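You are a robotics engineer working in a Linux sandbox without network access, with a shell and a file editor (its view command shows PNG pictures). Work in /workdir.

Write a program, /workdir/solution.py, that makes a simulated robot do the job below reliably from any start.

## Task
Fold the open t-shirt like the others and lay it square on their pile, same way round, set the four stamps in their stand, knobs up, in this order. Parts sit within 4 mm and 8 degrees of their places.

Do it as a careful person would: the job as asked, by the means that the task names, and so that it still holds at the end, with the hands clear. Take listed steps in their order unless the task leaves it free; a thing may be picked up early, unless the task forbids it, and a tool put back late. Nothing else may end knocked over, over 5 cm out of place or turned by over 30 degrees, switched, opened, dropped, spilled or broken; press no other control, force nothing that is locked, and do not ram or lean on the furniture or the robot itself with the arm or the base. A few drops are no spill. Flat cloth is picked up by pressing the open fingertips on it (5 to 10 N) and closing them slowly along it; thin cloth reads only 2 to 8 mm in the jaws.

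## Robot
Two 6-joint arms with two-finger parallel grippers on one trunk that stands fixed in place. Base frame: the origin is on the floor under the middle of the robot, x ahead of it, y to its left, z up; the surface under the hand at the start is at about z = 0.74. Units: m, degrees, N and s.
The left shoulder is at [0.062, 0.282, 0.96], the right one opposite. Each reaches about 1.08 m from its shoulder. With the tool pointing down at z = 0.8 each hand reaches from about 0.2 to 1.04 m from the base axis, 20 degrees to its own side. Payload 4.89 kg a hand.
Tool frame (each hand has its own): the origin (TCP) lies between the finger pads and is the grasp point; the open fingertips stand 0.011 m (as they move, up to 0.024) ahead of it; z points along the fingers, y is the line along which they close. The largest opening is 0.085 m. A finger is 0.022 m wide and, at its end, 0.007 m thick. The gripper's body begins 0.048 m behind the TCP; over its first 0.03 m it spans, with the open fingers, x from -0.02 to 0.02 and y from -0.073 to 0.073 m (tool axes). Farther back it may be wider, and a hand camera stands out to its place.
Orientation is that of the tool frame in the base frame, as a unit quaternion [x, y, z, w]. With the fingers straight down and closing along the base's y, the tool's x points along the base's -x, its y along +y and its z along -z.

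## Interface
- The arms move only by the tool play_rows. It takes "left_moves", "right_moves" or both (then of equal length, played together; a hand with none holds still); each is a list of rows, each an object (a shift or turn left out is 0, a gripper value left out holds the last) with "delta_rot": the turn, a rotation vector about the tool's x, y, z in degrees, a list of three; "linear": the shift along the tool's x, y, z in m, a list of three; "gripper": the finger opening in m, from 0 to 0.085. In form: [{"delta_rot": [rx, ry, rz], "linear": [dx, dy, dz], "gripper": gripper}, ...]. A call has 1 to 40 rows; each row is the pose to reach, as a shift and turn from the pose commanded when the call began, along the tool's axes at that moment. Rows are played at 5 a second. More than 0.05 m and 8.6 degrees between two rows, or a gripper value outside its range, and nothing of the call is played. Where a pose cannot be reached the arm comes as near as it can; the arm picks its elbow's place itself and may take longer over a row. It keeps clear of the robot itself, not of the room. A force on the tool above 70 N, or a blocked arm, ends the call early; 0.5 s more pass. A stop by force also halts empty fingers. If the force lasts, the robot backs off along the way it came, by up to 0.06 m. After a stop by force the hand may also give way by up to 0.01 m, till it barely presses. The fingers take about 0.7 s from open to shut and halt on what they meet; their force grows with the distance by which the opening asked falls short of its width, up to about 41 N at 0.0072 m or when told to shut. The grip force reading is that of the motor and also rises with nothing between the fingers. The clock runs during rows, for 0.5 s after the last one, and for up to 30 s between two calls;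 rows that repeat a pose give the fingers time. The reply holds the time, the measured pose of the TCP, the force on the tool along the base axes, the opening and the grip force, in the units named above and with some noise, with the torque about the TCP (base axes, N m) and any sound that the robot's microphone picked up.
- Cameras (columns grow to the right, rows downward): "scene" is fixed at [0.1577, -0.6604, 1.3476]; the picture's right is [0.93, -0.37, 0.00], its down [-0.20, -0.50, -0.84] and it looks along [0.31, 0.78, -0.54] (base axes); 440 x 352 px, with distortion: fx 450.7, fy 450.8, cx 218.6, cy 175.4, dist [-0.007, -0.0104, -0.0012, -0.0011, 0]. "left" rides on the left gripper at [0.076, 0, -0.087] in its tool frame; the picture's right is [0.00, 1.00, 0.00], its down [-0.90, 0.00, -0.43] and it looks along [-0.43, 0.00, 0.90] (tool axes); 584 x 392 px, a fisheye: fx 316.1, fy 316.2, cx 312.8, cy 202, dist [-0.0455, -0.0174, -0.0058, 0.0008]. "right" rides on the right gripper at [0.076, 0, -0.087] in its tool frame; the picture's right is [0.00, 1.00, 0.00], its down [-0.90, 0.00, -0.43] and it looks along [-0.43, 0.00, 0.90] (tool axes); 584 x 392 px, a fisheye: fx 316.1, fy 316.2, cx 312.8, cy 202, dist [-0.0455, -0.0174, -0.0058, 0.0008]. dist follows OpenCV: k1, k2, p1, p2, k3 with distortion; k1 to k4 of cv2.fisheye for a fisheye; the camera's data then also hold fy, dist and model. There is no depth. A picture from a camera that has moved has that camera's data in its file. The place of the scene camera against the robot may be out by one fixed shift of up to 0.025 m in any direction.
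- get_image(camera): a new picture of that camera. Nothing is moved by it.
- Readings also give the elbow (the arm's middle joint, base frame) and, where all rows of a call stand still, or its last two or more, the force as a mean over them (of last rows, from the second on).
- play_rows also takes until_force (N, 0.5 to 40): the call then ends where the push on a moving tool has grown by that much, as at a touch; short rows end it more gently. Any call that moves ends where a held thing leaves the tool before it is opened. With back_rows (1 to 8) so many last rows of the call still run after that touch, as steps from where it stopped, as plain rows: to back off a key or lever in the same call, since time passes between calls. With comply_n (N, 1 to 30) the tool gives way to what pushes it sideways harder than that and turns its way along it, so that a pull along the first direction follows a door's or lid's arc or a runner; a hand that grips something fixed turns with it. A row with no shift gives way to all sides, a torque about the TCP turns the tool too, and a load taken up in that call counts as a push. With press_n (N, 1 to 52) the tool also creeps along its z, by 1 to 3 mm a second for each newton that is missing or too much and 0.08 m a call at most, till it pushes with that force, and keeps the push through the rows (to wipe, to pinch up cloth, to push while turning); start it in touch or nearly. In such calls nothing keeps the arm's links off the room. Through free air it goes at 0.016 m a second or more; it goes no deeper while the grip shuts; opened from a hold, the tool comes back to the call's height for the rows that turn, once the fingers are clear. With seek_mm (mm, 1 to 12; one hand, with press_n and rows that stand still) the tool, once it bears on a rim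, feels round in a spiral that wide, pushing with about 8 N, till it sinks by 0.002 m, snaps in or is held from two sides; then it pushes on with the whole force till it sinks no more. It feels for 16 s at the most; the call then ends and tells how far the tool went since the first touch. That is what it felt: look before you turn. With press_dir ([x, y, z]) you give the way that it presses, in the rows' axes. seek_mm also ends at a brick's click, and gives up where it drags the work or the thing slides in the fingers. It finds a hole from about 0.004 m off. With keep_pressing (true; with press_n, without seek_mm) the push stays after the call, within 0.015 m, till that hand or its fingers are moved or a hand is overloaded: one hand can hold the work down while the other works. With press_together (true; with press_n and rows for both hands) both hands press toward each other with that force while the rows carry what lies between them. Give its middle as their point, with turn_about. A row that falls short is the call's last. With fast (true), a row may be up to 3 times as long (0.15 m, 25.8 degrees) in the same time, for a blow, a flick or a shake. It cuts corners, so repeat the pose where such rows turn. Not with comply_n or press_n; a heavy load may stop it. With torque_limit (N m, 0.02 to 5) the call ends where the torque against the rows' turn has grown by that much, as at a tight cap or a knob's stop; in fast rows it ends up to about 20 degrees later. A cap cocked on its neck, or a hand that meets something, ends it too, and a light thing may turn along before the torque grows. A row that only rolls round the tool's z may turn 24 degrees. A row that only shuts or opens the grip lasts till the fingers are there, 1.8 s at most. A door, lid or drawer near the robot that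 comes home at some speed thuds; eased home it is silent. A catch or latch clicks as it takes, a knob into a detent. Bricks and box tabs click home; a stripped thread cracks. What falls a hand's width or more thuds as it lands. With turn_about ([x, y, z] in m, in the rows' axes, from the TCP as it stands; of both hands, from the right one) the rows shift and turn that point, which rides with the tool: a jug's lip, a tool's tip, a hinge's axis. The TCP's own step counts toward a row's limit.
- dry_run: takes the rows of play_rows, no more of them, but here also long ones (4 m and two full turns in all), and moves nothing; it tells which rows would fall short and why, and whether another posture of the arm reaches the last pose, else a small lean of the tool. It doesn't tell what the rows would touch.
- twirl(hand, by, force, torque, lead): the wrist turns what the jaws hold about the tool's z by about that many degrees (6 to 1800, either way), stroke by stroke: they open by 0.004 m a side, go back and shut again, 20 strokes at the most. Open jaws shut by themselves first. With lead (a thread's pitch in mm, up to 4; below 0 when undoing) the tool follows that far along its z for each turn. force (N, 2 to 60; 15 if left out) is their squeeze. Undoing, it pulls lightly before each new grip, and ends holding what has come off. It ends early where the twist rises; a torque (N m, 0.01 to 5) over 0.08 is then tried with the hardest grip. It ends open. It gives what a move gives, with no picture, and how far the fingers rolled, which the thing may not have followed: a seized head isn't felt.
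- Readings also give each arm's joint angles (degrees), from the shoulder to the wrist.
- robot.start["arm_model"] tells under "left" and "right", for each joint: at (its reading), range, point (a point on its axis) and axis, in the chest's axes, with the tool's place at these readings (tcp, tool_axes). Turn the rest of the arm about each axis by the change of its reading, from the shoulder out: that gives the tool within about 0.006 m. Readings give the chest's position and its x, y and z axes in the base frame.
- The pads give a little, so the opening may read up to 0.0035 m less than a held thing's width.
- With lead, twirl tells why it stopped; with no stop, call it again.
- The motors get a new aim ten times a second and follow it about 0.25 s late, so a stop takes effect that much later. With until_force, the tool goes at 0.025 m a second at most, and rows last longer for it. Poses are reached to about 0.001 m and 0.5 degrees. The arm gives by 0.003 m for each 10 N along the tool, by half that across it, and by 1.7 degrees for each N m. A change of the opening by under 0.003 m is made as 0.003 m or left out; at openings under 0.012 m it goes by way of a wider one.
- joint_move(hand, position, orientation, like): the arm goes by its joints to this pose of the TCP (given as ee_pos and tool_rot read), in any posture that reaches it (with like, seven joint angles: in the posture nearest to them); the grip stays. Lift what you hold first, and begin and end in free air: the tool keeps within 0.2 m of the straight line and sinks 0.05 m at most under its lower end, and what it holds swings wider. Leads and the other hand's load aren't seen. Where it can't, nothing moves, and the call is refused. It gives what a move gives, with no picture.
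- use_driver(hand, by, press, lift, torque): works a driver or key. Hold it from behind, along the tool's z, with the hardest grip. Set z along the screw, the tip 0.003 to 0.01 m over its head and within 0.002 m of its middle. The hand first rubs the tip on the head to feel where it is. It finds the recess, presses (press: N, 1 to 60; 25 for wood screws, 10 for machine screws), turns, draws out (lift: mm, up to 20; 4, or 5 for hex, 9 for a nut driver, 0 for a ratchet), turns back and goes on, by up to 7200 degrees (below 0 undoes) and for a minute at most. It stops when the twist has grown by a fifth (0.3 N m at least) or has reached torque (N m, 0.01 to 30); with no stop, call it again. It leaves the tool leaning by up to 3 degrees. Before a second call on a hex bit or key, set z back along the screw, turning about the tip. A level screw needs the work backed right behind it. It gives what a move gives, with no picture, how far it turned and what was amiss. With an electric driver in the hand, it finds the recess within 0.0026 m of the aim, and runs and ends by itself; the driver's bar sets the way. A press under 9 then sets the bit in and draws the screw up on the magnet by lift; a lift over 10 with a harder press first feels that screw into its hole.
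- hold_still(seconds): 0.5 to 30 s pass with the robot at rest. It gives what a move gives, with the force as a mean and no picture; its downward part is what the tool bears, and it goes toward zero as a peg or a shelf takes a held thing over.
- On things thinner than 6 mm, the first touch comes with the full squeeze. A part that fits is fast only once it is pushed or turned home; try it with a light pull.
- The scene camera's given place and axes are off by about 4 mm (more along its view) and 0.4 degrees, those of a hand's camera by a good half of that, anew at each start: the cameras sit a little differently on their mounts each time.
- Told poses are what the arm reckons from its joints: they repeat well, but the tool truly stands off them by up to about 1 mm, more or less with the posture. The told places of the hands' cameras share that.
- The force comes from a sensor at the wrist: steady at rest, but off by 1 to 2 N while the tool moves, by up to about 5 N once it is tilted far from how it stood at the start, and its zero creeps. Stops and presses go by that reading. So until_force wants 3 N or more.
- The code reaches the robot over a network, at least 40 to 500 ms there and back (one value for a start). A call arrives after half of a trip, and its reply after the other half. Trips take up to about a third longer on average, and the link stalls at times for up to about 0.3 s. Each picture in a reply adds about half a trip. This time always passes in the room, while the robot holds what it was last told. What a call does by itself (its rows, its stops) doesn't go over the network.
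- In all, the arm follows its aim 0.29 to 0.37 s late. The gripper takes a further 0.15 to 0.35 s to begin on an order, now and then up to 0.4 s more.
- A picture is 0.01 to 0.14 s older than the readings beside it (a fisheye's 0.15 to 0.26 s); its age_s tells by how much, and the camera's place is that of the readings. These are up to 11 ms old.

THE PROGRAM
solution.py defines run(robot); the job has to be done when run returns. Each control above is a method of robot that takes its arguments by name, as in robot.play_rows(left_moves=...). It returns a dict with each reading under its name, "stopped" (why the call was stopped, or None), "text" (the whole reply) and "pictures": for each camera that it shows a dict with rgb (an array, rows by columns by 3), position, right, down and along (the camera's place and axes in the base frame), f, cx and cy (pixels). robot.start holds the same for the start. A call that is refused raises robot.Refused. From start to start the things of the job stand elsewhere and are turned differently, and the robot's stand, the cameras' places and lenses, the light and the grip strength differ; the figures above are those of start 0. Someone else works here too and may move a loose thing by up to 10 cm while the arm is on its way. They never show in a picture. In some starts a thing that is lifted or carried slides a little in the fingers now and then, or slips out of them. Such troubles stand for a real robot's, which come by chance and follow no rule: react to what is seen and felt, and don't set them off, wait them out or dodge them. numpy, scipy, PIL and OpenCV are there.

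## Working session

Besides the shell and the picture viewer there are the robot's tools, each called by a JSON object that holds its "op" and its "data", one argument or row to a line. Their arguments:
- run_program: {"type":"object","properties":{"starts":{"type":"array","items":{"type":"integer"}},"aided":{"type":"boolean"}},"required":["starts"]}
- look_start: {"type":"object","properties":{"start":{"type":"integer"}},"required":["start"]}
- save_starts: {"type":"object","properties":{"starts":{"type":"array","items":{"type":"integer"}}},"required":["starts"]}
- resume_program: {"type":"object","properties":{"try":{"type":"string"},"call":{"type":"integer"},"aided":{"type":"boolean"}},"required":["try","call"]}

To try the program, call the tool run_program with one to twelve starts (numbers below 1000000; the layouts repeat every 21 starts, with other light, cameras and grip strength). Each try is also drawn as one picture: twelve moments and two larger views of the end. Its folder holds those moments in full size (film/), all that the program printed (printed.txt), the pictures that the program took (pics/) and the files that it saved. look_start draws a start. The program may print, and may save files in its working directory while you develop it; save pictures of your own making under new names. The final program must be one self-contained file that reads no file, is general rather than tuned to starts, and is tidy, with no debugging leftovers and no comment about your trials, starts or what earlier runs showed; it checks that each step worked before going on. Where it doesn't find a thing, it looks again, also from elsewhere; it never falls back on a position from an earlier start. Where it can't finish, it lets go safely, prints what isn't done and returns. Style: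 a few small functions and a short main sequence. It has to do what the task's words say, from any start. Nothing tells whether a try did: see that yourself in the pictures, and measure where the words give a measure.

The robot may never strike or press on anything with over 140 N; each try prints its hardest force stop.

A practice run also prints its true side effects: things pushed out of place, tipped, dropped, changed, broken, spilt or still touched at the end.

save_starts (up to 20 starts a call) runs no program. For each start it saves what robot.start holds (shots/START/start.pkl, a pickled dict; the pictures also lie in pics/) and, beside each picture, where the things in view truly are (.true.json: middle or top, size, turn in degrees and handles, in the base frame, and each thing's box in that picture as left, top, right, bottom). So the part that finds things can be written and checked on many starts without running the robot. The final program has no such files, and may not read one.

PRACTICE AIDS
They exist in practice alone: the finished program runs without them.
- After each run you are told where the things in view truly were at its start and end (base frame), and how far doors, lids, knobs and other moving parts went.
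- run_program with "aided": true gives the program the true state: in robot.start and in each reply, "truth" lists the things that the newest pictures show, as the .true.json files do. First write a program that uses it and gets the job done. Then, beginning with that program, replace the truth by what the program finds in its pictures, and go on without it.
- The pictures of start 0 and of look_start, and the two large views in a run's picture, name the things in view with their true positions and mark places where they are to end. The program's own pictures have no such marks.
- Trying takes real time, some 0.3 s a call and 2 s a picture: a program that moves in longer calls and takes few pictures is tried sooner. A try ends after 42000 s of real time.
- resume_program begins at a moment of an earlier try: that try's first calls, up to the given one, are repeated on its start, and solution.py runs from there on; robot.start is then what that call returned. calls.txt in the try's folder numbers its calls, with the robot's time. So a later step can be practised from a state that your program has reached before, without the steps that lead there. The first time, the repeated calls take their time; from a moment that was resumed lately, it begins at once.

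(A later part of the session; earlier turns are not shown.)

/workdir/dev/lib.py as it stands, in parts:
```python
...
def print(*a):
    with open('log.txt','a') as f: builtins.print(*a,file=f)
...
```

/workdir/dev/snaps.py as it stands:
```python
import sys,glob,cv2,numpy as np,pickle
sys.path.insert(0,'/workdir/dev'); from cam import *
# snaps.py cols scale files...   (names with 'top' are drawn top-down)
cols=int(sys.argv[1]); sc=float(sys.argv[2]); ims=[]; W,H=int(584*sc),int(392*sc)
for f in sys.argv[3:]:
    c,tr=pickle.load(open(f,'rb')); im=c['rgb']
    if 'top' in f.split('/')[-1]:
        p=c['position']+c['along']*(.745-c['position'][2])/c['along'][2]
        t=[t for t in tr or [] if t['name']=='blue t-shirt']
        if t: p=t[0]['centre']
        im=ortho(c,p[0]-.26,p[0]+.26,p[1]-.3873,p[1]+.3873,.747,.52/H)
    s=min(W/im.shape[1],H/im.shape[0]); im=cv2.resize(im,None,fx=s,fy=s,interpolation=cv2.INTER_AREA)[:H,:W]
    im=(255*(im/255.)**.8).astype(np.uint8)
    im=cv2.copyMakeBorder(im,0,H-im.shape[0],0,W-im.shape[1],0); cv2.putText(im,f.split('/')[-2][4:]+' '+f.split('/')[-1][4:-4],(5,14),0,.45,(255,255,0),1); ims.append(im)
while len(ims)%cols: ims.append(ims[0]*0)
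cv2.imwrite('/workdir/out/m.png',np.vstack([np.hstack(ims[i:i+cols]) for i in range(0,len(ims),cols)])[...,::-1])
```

View /workdir/out/m1.png

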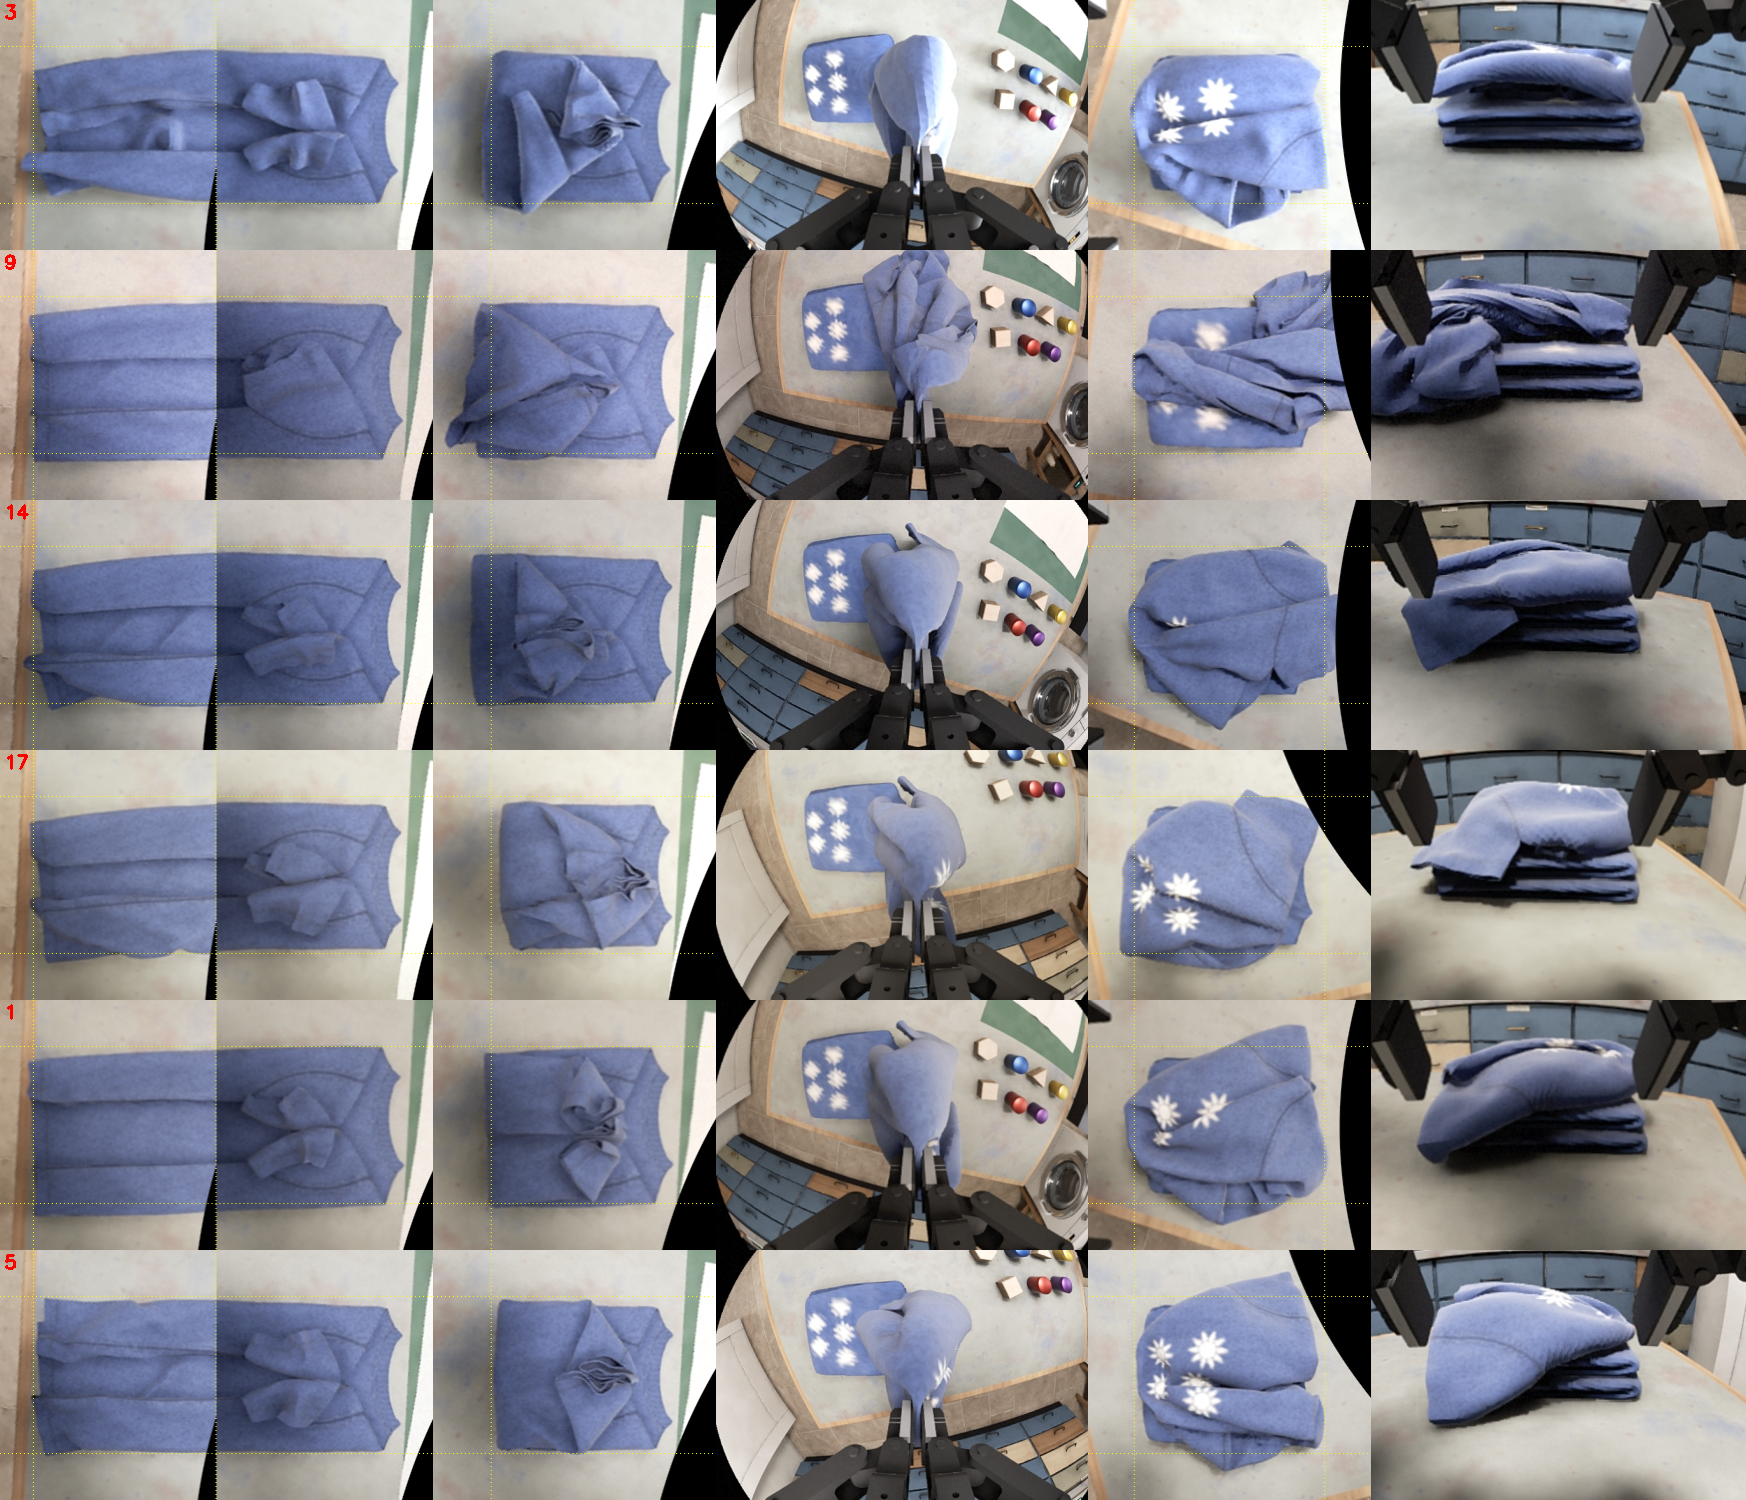

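View /workdir/out/m.png

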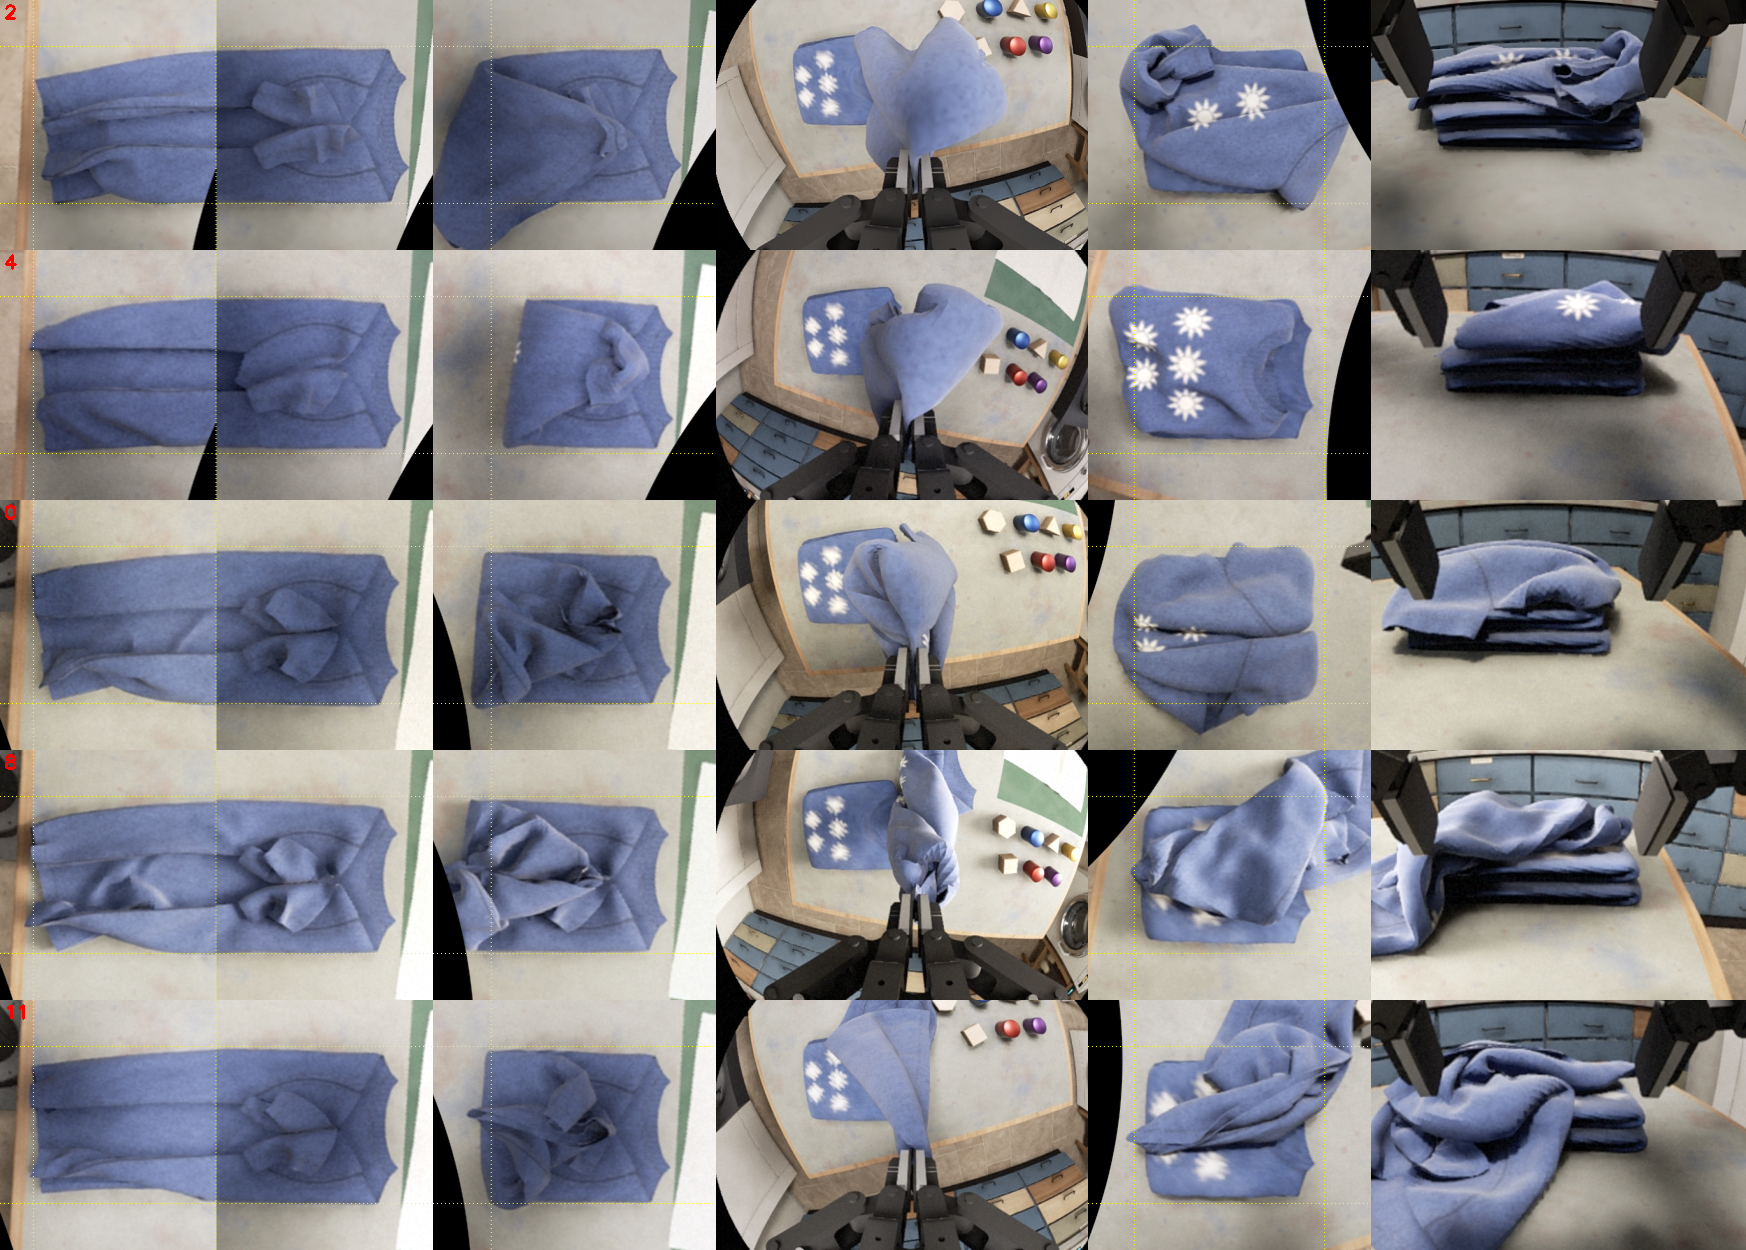

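```bash
cd /workdir; grep SHORT -A2 runs/014_start*/log.txt | cut -c1-330 | head; f=""; for s in 3 9 14 19 24 30 35; do d=runs/007_start$s; f="$f $d/snap02_top.pkl $d/snap04_top.pkl $(ls $d/*scene.pkl) $(ls $d/*_top.pkl | tail -1)"; done; python3 dev/snaps.py 4 0.62 $f
```

```text
runs/014_start0/log.txt:SHORT 0.0088 0.6 [ 0.3536 -0.6064  0.795 ] t: 177.8
runs/014_start0/log.txt-left_ee_pos: [0.4398, 0.5464, 1.0397]
runs/014_start0/log.txt-left_tool_rot: [0.0, 1.0, 0.0, 0.001]
--
runs/014_start17/log.txt:SHORT 0.3469 37.0 [0.5804 0.2447 0.8132] t: 163.9
runs/014_start17/log.txt-left_ee_pos: [0.9238, 0.2737, 0.8524]
runs/014_start17/log.txt-left_tool_rot: [-0.022, 0.993, 0.001, 0.113]
--
runs/014_start18/log.txt:SHORT 0.1693 55.7 [ 0.8725 -0.0068  0.7905] t: 27.8
runs/014_start18/log.txt-left_ee_pos: [0.4394, 0.5463, 1.04]ls: cannot access 'runs/007_start9/*scene.pkl': No such file or directory
ls: cannot access 'runs/007_start9/*_top.pkl': No such file or directory
ls: cannot access 'runs/007_start30/*scene.pkl': No such file or directory
ls: cannot access 'runs/007_start30/*_top.pkl': No such file or directory
ls: cannot access 'runs/007_start35/*scene.pkl': No such file or directory
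ls: cannot access 'runs/007_start35/*_top.pkl': No such file or directory
Traceback (most recent call last):
  File "/workdir/dev/snaps.py", line 6, in <module>
    c,tr=pickle.load(open(f,'rb')); im=c['rgb']
                     ~~~~^^^^^^^^
FileNotFoundError: [Errno 2] No such file or directory: 'runs/007_start9/snap02_top.pkl'
```

View /workdir/out/m.png

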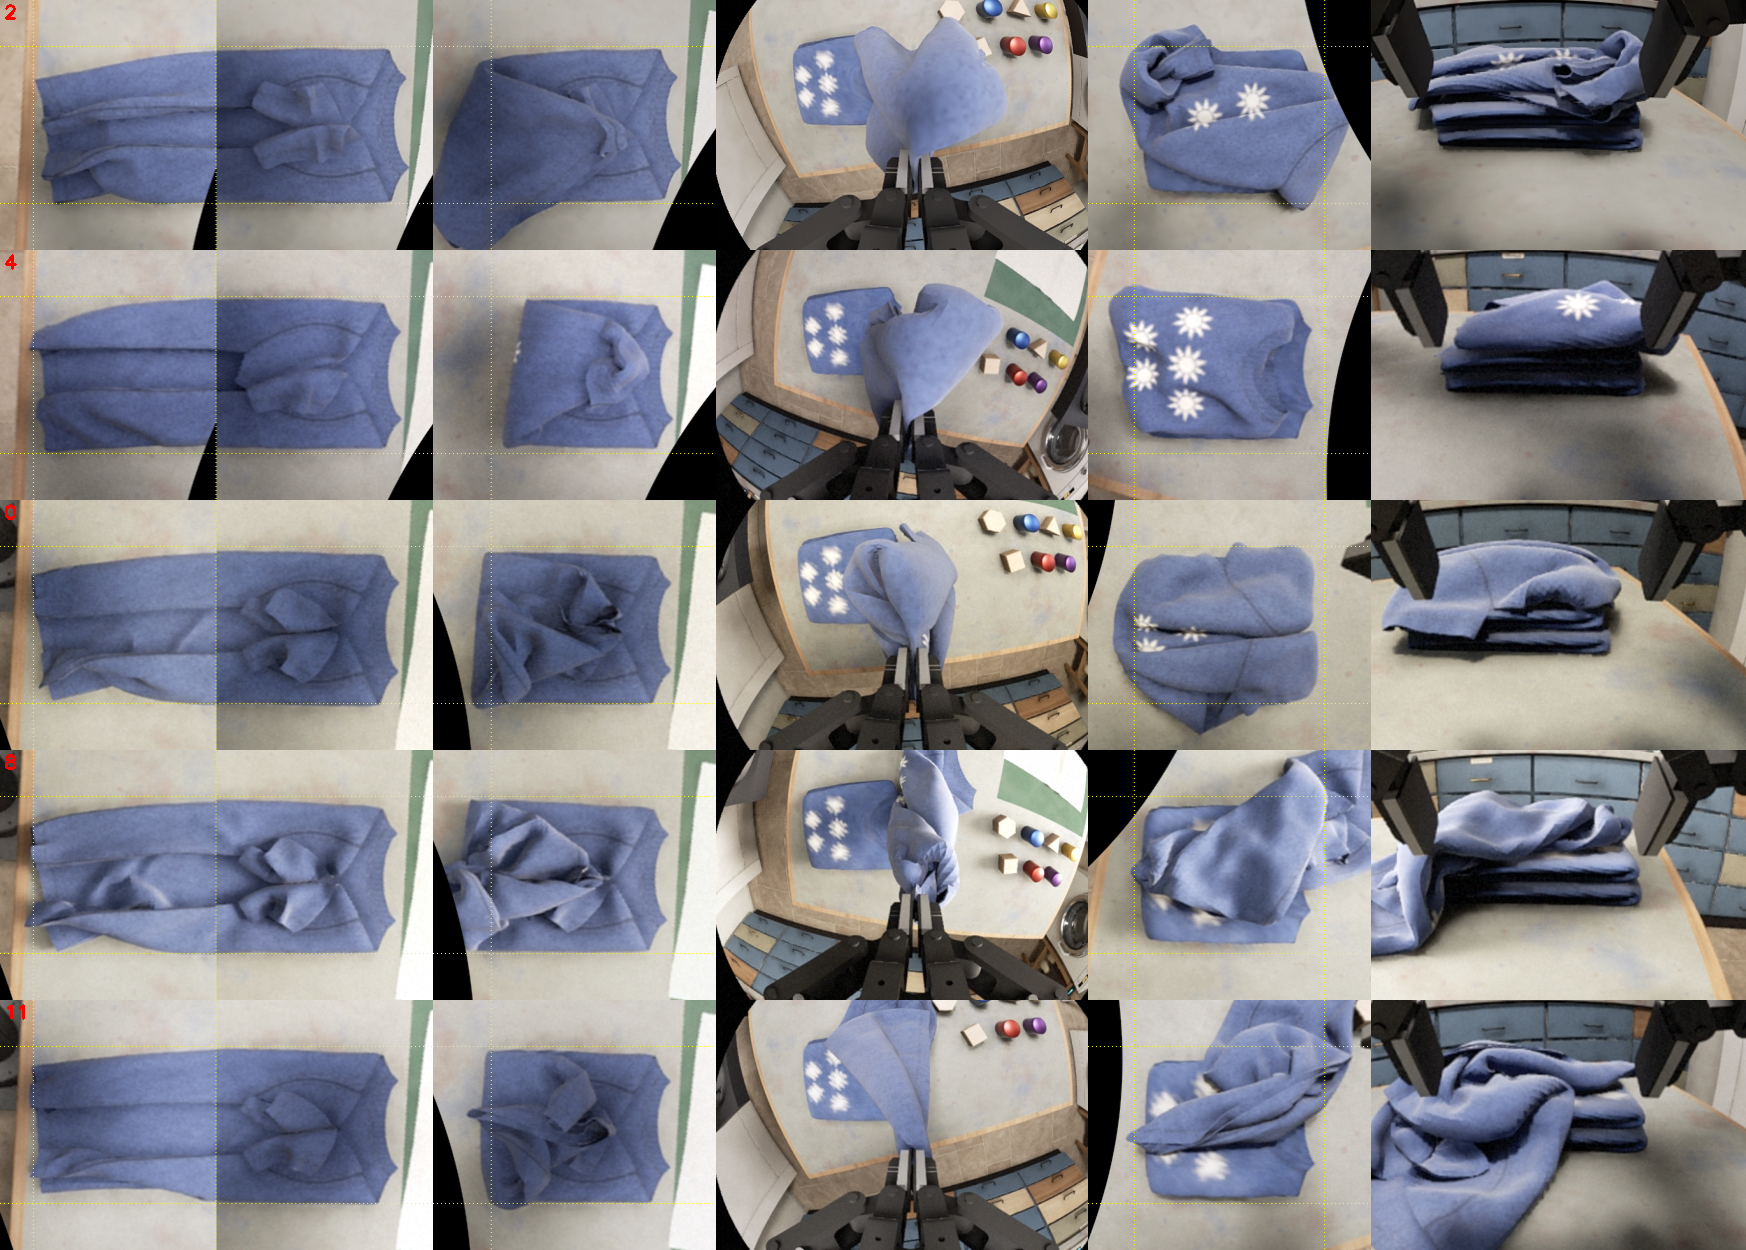

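```bash
cd /workdir; f=""; for s in 3 14 19 24; do d=runs/007_start$s; f="$f $d/snap02_top.pkl $d/snap04_top.pkl $(ls $d/*scene.pkl) $(ls $d/*_top.pkl | tail -1)"; done; python3 dev/snaps.py 4 0.66 $f; grep -B6 SHORT runs/014_start17/log.txt runs/014_start18/log.txt runs/014_start0/log.txt | cut -c1-250; tail -3 runs/014_start18/calls.txt
```

```text
runs/014_start17/log.txt-over t 130.1 p [0.9521, 0.2821, 0.7927] F [-1.2, 0.3, -1.1] gap 0.0021 gf 27.0 None
runs/014_start17/log.txt-hem out 0.10400000000000001
runs/014_start17/log.txt-extent -0.21 0.22 -0.004 [(-0.18, -0.102, 0.068), (-0.09, -0.098, 0.08), (-0.0, -0.09, 0.084), (0.09, -0.086, 0.086), (0.18, -0.086, 0.082)] [{'centre': [0.744, 0.255, 0.749], 'corners': [[0.953, 0.365, 0.742], [0.544, 0.323,
runs/014_start17/log.txt-  reach [0.9551 0.2731] 362 [9.9905 0.4362] 0
runs/014_start17/log.txt-pinch t 162.0 p [0.9517, 0.2755, 0.7701] F [0.0, -1.0, 6.9] gap 0.0085 gf 3.1 None
runs/014_start17/log.txt-  reach [0.598  0.2455] 3 [49.9524  2.181 ] 0
runs/014_start17/log.txt:SHORT 0.3469 37.0 [0.5804 0.2447 0.8132] t: 163.9
--
runs/014_start18/log.txt-  sighting the open t-shirt [ 0.782  -0.2575] 0.68 [ 0.797  -0.2495] 3.0
runs/014_start18/log.txt-  sighting the pile [ 0.8179 -0.649 ] 0.86 [ 0.8314 -0.641 ] 24.5
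runs/014_start18/log.txt-pile [ 0.8314 -0.6425] 24.5 -0.04313228112367019 0.786 [{'centre': [0.834, -0.637, 0.771], 'yaw': -66.0, 'tilt': 0}, {'centre': [0.831, -0.636, 0.75], 'yaw': -68.0, 'tilt': 0}]
runs/014_start18/log.txt-cuff [0.112 0.256]
runs/014_start18/log.txt-  reach [ 0.8778 -0.0149] 123 [ 13.616  -20.9668] 0
runs/014_start18/log.txt:SHORT 0.1693 55.7 [ 0.8725 -0.0068  0.7905] t: 27.8
--
runs/014_start0/log.txt-  reach [ 0.591  -0.6419] 262 [0. 0.] 0
runs/014_start0/log.txt-  reach [ 0.5366 -0.6338] 262 [0. 0.] 0
runs/014_start0/log.txt-  reach [ 0.4574 -0.622 ] 262 [0. 0.] 0
runs/014_start0/log.txt-  reach [ 0.3981 -0.6131] 262 [0. 0.] 0
runs/014_start0/log.txt-  reach [ 0.3536 -0.6064] 262 [0. 0.] 0
runs/014_start0/log.txt-  reach [ 0.3536 -0.6064] 262 [0. 0.] 0
runs/014_start0/log.txt:SHORT 0.0088 0.6 [ 0.3536 -0.6064  0.795 ] t: 177.8
28 25.1 s get_image
29 25.3 s dry_run
30 27.8 s play_rows
```

View /workdir/out/m.png

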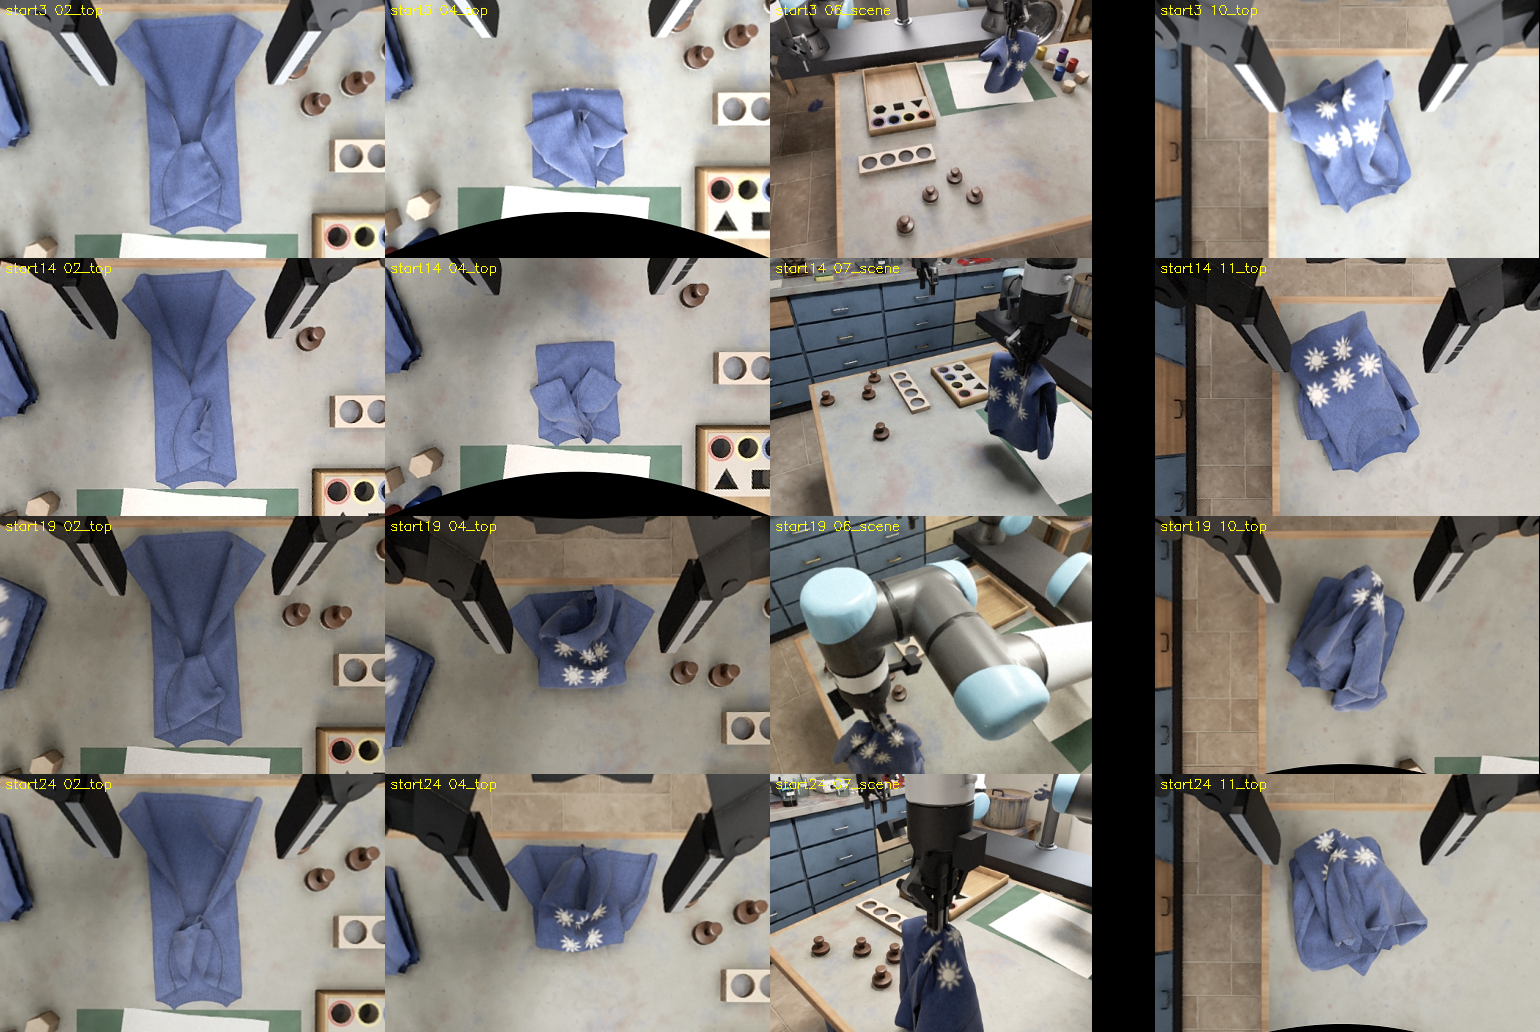

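```bash
cd /workdir; grep "^shut\|^up" runs/007_start{14,17}/log.txt | cut -c1-170; grep "fold grip\|^up" runs/014_start*/log.txt | sed 's/runs.014_//; s/p \[.*F/F/' | cut -c1-120; python3 - <<'E'
import pickle,glob
for f in sorted(glob.glob('runs/014_start0/snap*.pkl')):
    c,tr=pickle.load(open(f,'rb')); print(f[-18:],[t['centre'] for t in tr or [] if t['name']=='folded blue t-shirt'])
E
grep -A22 SHORT runs/014_start18/log.txt | head -5
```

```text
runs/007_start14/log.txt:shut t 62.0 p [0.7307, 0.2555, 0.769] F [-5.9, -0.6, 16.6] gap 0.0084 gf 32.4 None pics []
runs/007_start14/log.txt:up t 65.4 p [0.5728, 0.2468, 1.0472] F [0.2, -0.3, -1.0] gap 0.0081 gf 31.4 None pics []
runs/007_start17/log.txt:shut t 64.8 p [0.7267, 0.2522, 0.7655] F [-1.7, 3.3, 15.4] gap 0.006 gf 9.1 None pics []
runs/007_start17/log.txt:up t 68.5 p [0.5661, 0.2432, 1.0445] F [0.4, 0.5, -0.7] gap 0.0039 gf 26.7 None pics []
start0/log.txt:fold grip t 164.4 F [0.9, 0.8, 6.9] gap 0.0046 gf 41.1 None
start0/log.txt:up t 167.1 F [0.0, -0.1, -0.5] gap 0.0038 gf 41.2 None
start1/log.txt:fold grip t 157.7 F [-1.7, -0.9, 6.4] gap 0.0041 gf 36.6 None
start1/log.txt:up t 160.6 F [-0.2, -0.1, -1.1] gap 0.0035 gf 37.1 None
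start11/log.txt:fold grip t 186.8 F [-1.4, -0.5, 1.0] gap 0.0017 gf 20.8 None
start11/log.txt:fold grip t 200.9 F [-0.6, -0.7, 2.6] gap 0.0048 gf 3.0 None
start11/log.txt:up t 204.6 F [-0.5, -0.2, -1.1] gap 0.002 gf 20.9 None
start14/log.txt:fold grip t 180.9 F [-3.6, 0.3, 6.0] gap 0.0035 gf 31.6 None
start14/log.txt:up t 184.5 F [0.6, 0.0, -0.9] gap 0.0035 gf 31.9 None
start17/log.txt:fold grip t 225.8 F [-0.4, 2.7, 3.9] gap 0.0044 gf 26.6 None
start17/log.txt:up t 229.7 F [-0.3, -0.3, -1.7] gap 0.0037 gf 27.1 None
start2/log.txt:fold grip t 216.2 F [-2.8, 0.8, 5.1] gap 0.0036 gf 38.3 None
start2/log.txt:up t 219.1 F [0.1, -0.5, -0.5] gap 0.0036 gf 37.9 None
start3/log.txt:fold grip t 189.5 F [-3.3, -0.1, 6.2] gap 0.0036 gf 34.8 None
start3/log.txt:up t 193.0 F [-0.2, -0.2, -0.8] gap 0.0036 gf 34.0 None
start4/log.txt:fold grip t 202.6 F [-0.7, -1.2, 9.1] gap 0.0081 gf 15.2 None
start4/log.txt:up t 206.3 F [-0.1, 0.0, -0.8] gap 0.0063 gf 9.4 None
start5/log.txt:fold grip t 197.1 F [-1.1, 1.4, 2.8] gap 0.0047 gf 7.2 None
start5/log.txt:up t 200.8 F [0.1, 1.4, -0.9] gap 0.0044 gf 5.9 None
start8/log.txt:fold grip t 190.4 F [2.8, 1.2, 8.0] gap 0.0036 gf 26.9 None
start8/log.txt:up t 193.6 F [-0.4, 0.3, -0.4] gap 0.0032 gf 26.9 None
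start9/log.txt:fold grip t 158.0 F [-2.2, 0.2, 5.3] gap 0.0036 gf 18.3 None
start9/log.txt:up t 161.2 F [0.1, -0.1, -1.2] gap 0.0027 gf 30.0 None
t0/snap01_look.pkl []
t0/snap02_look.pkl [[0.465, -0.621, 0.771], [0.464, -0.624, 0.75]]
t0/snap03_look.pkl [[0.465, -0.621, 0.771], [0.464, -0.624, 0.75]]
t0/snap04_look.pkl [[0.465, -0.621, 0.771], [0.464, -0.624, 0.75]]
t0/snap05_look.pkl []
t0/snap06_look.pkl []
t0/snap07_look.pkl []
t0/snap08_look.pkl []
t0/snap09_look.pkl [[0.465, -0.621, 0.771], [0.464, -0.624, 0.75]]
t0/snap10_look.pkl [[0.465, -0.621, 0.771], [0.464, -0.624, 0.75]]
t0/snap11_look.pkl []
t0/snap12_look.pkl []
0/snap13_strip.pkl []
0/snap14_strip.pkl []
0/snap15_strip.pkl []
0/snap16_strip.pkl []
/snap17_packet.pkl []
t0/snap18_hang.pkl [[0.465, -0.621, 0.771], [0.464, -0.624, 0.75]]
rt0/snap19_end.pkl [[0.501, -0.628, 0.771]]
t0/snap20_side.pkl [[0.501, -0.628, 0.771], [0.494, -0.63, 0.75]]
SHORT 0.1693 55.7 [ 0.8725 -0.0068  0.7905] t: 27.8
left_ee_pos: [0.4394, 0.5463, 1.04]
left_tool_rot: [0.0, 1.0, 0.0, -0.001]
left_ft_force: [0.1, -0.2, 0.1]
left_moment: [0.01, 0.02, -0.02]
```

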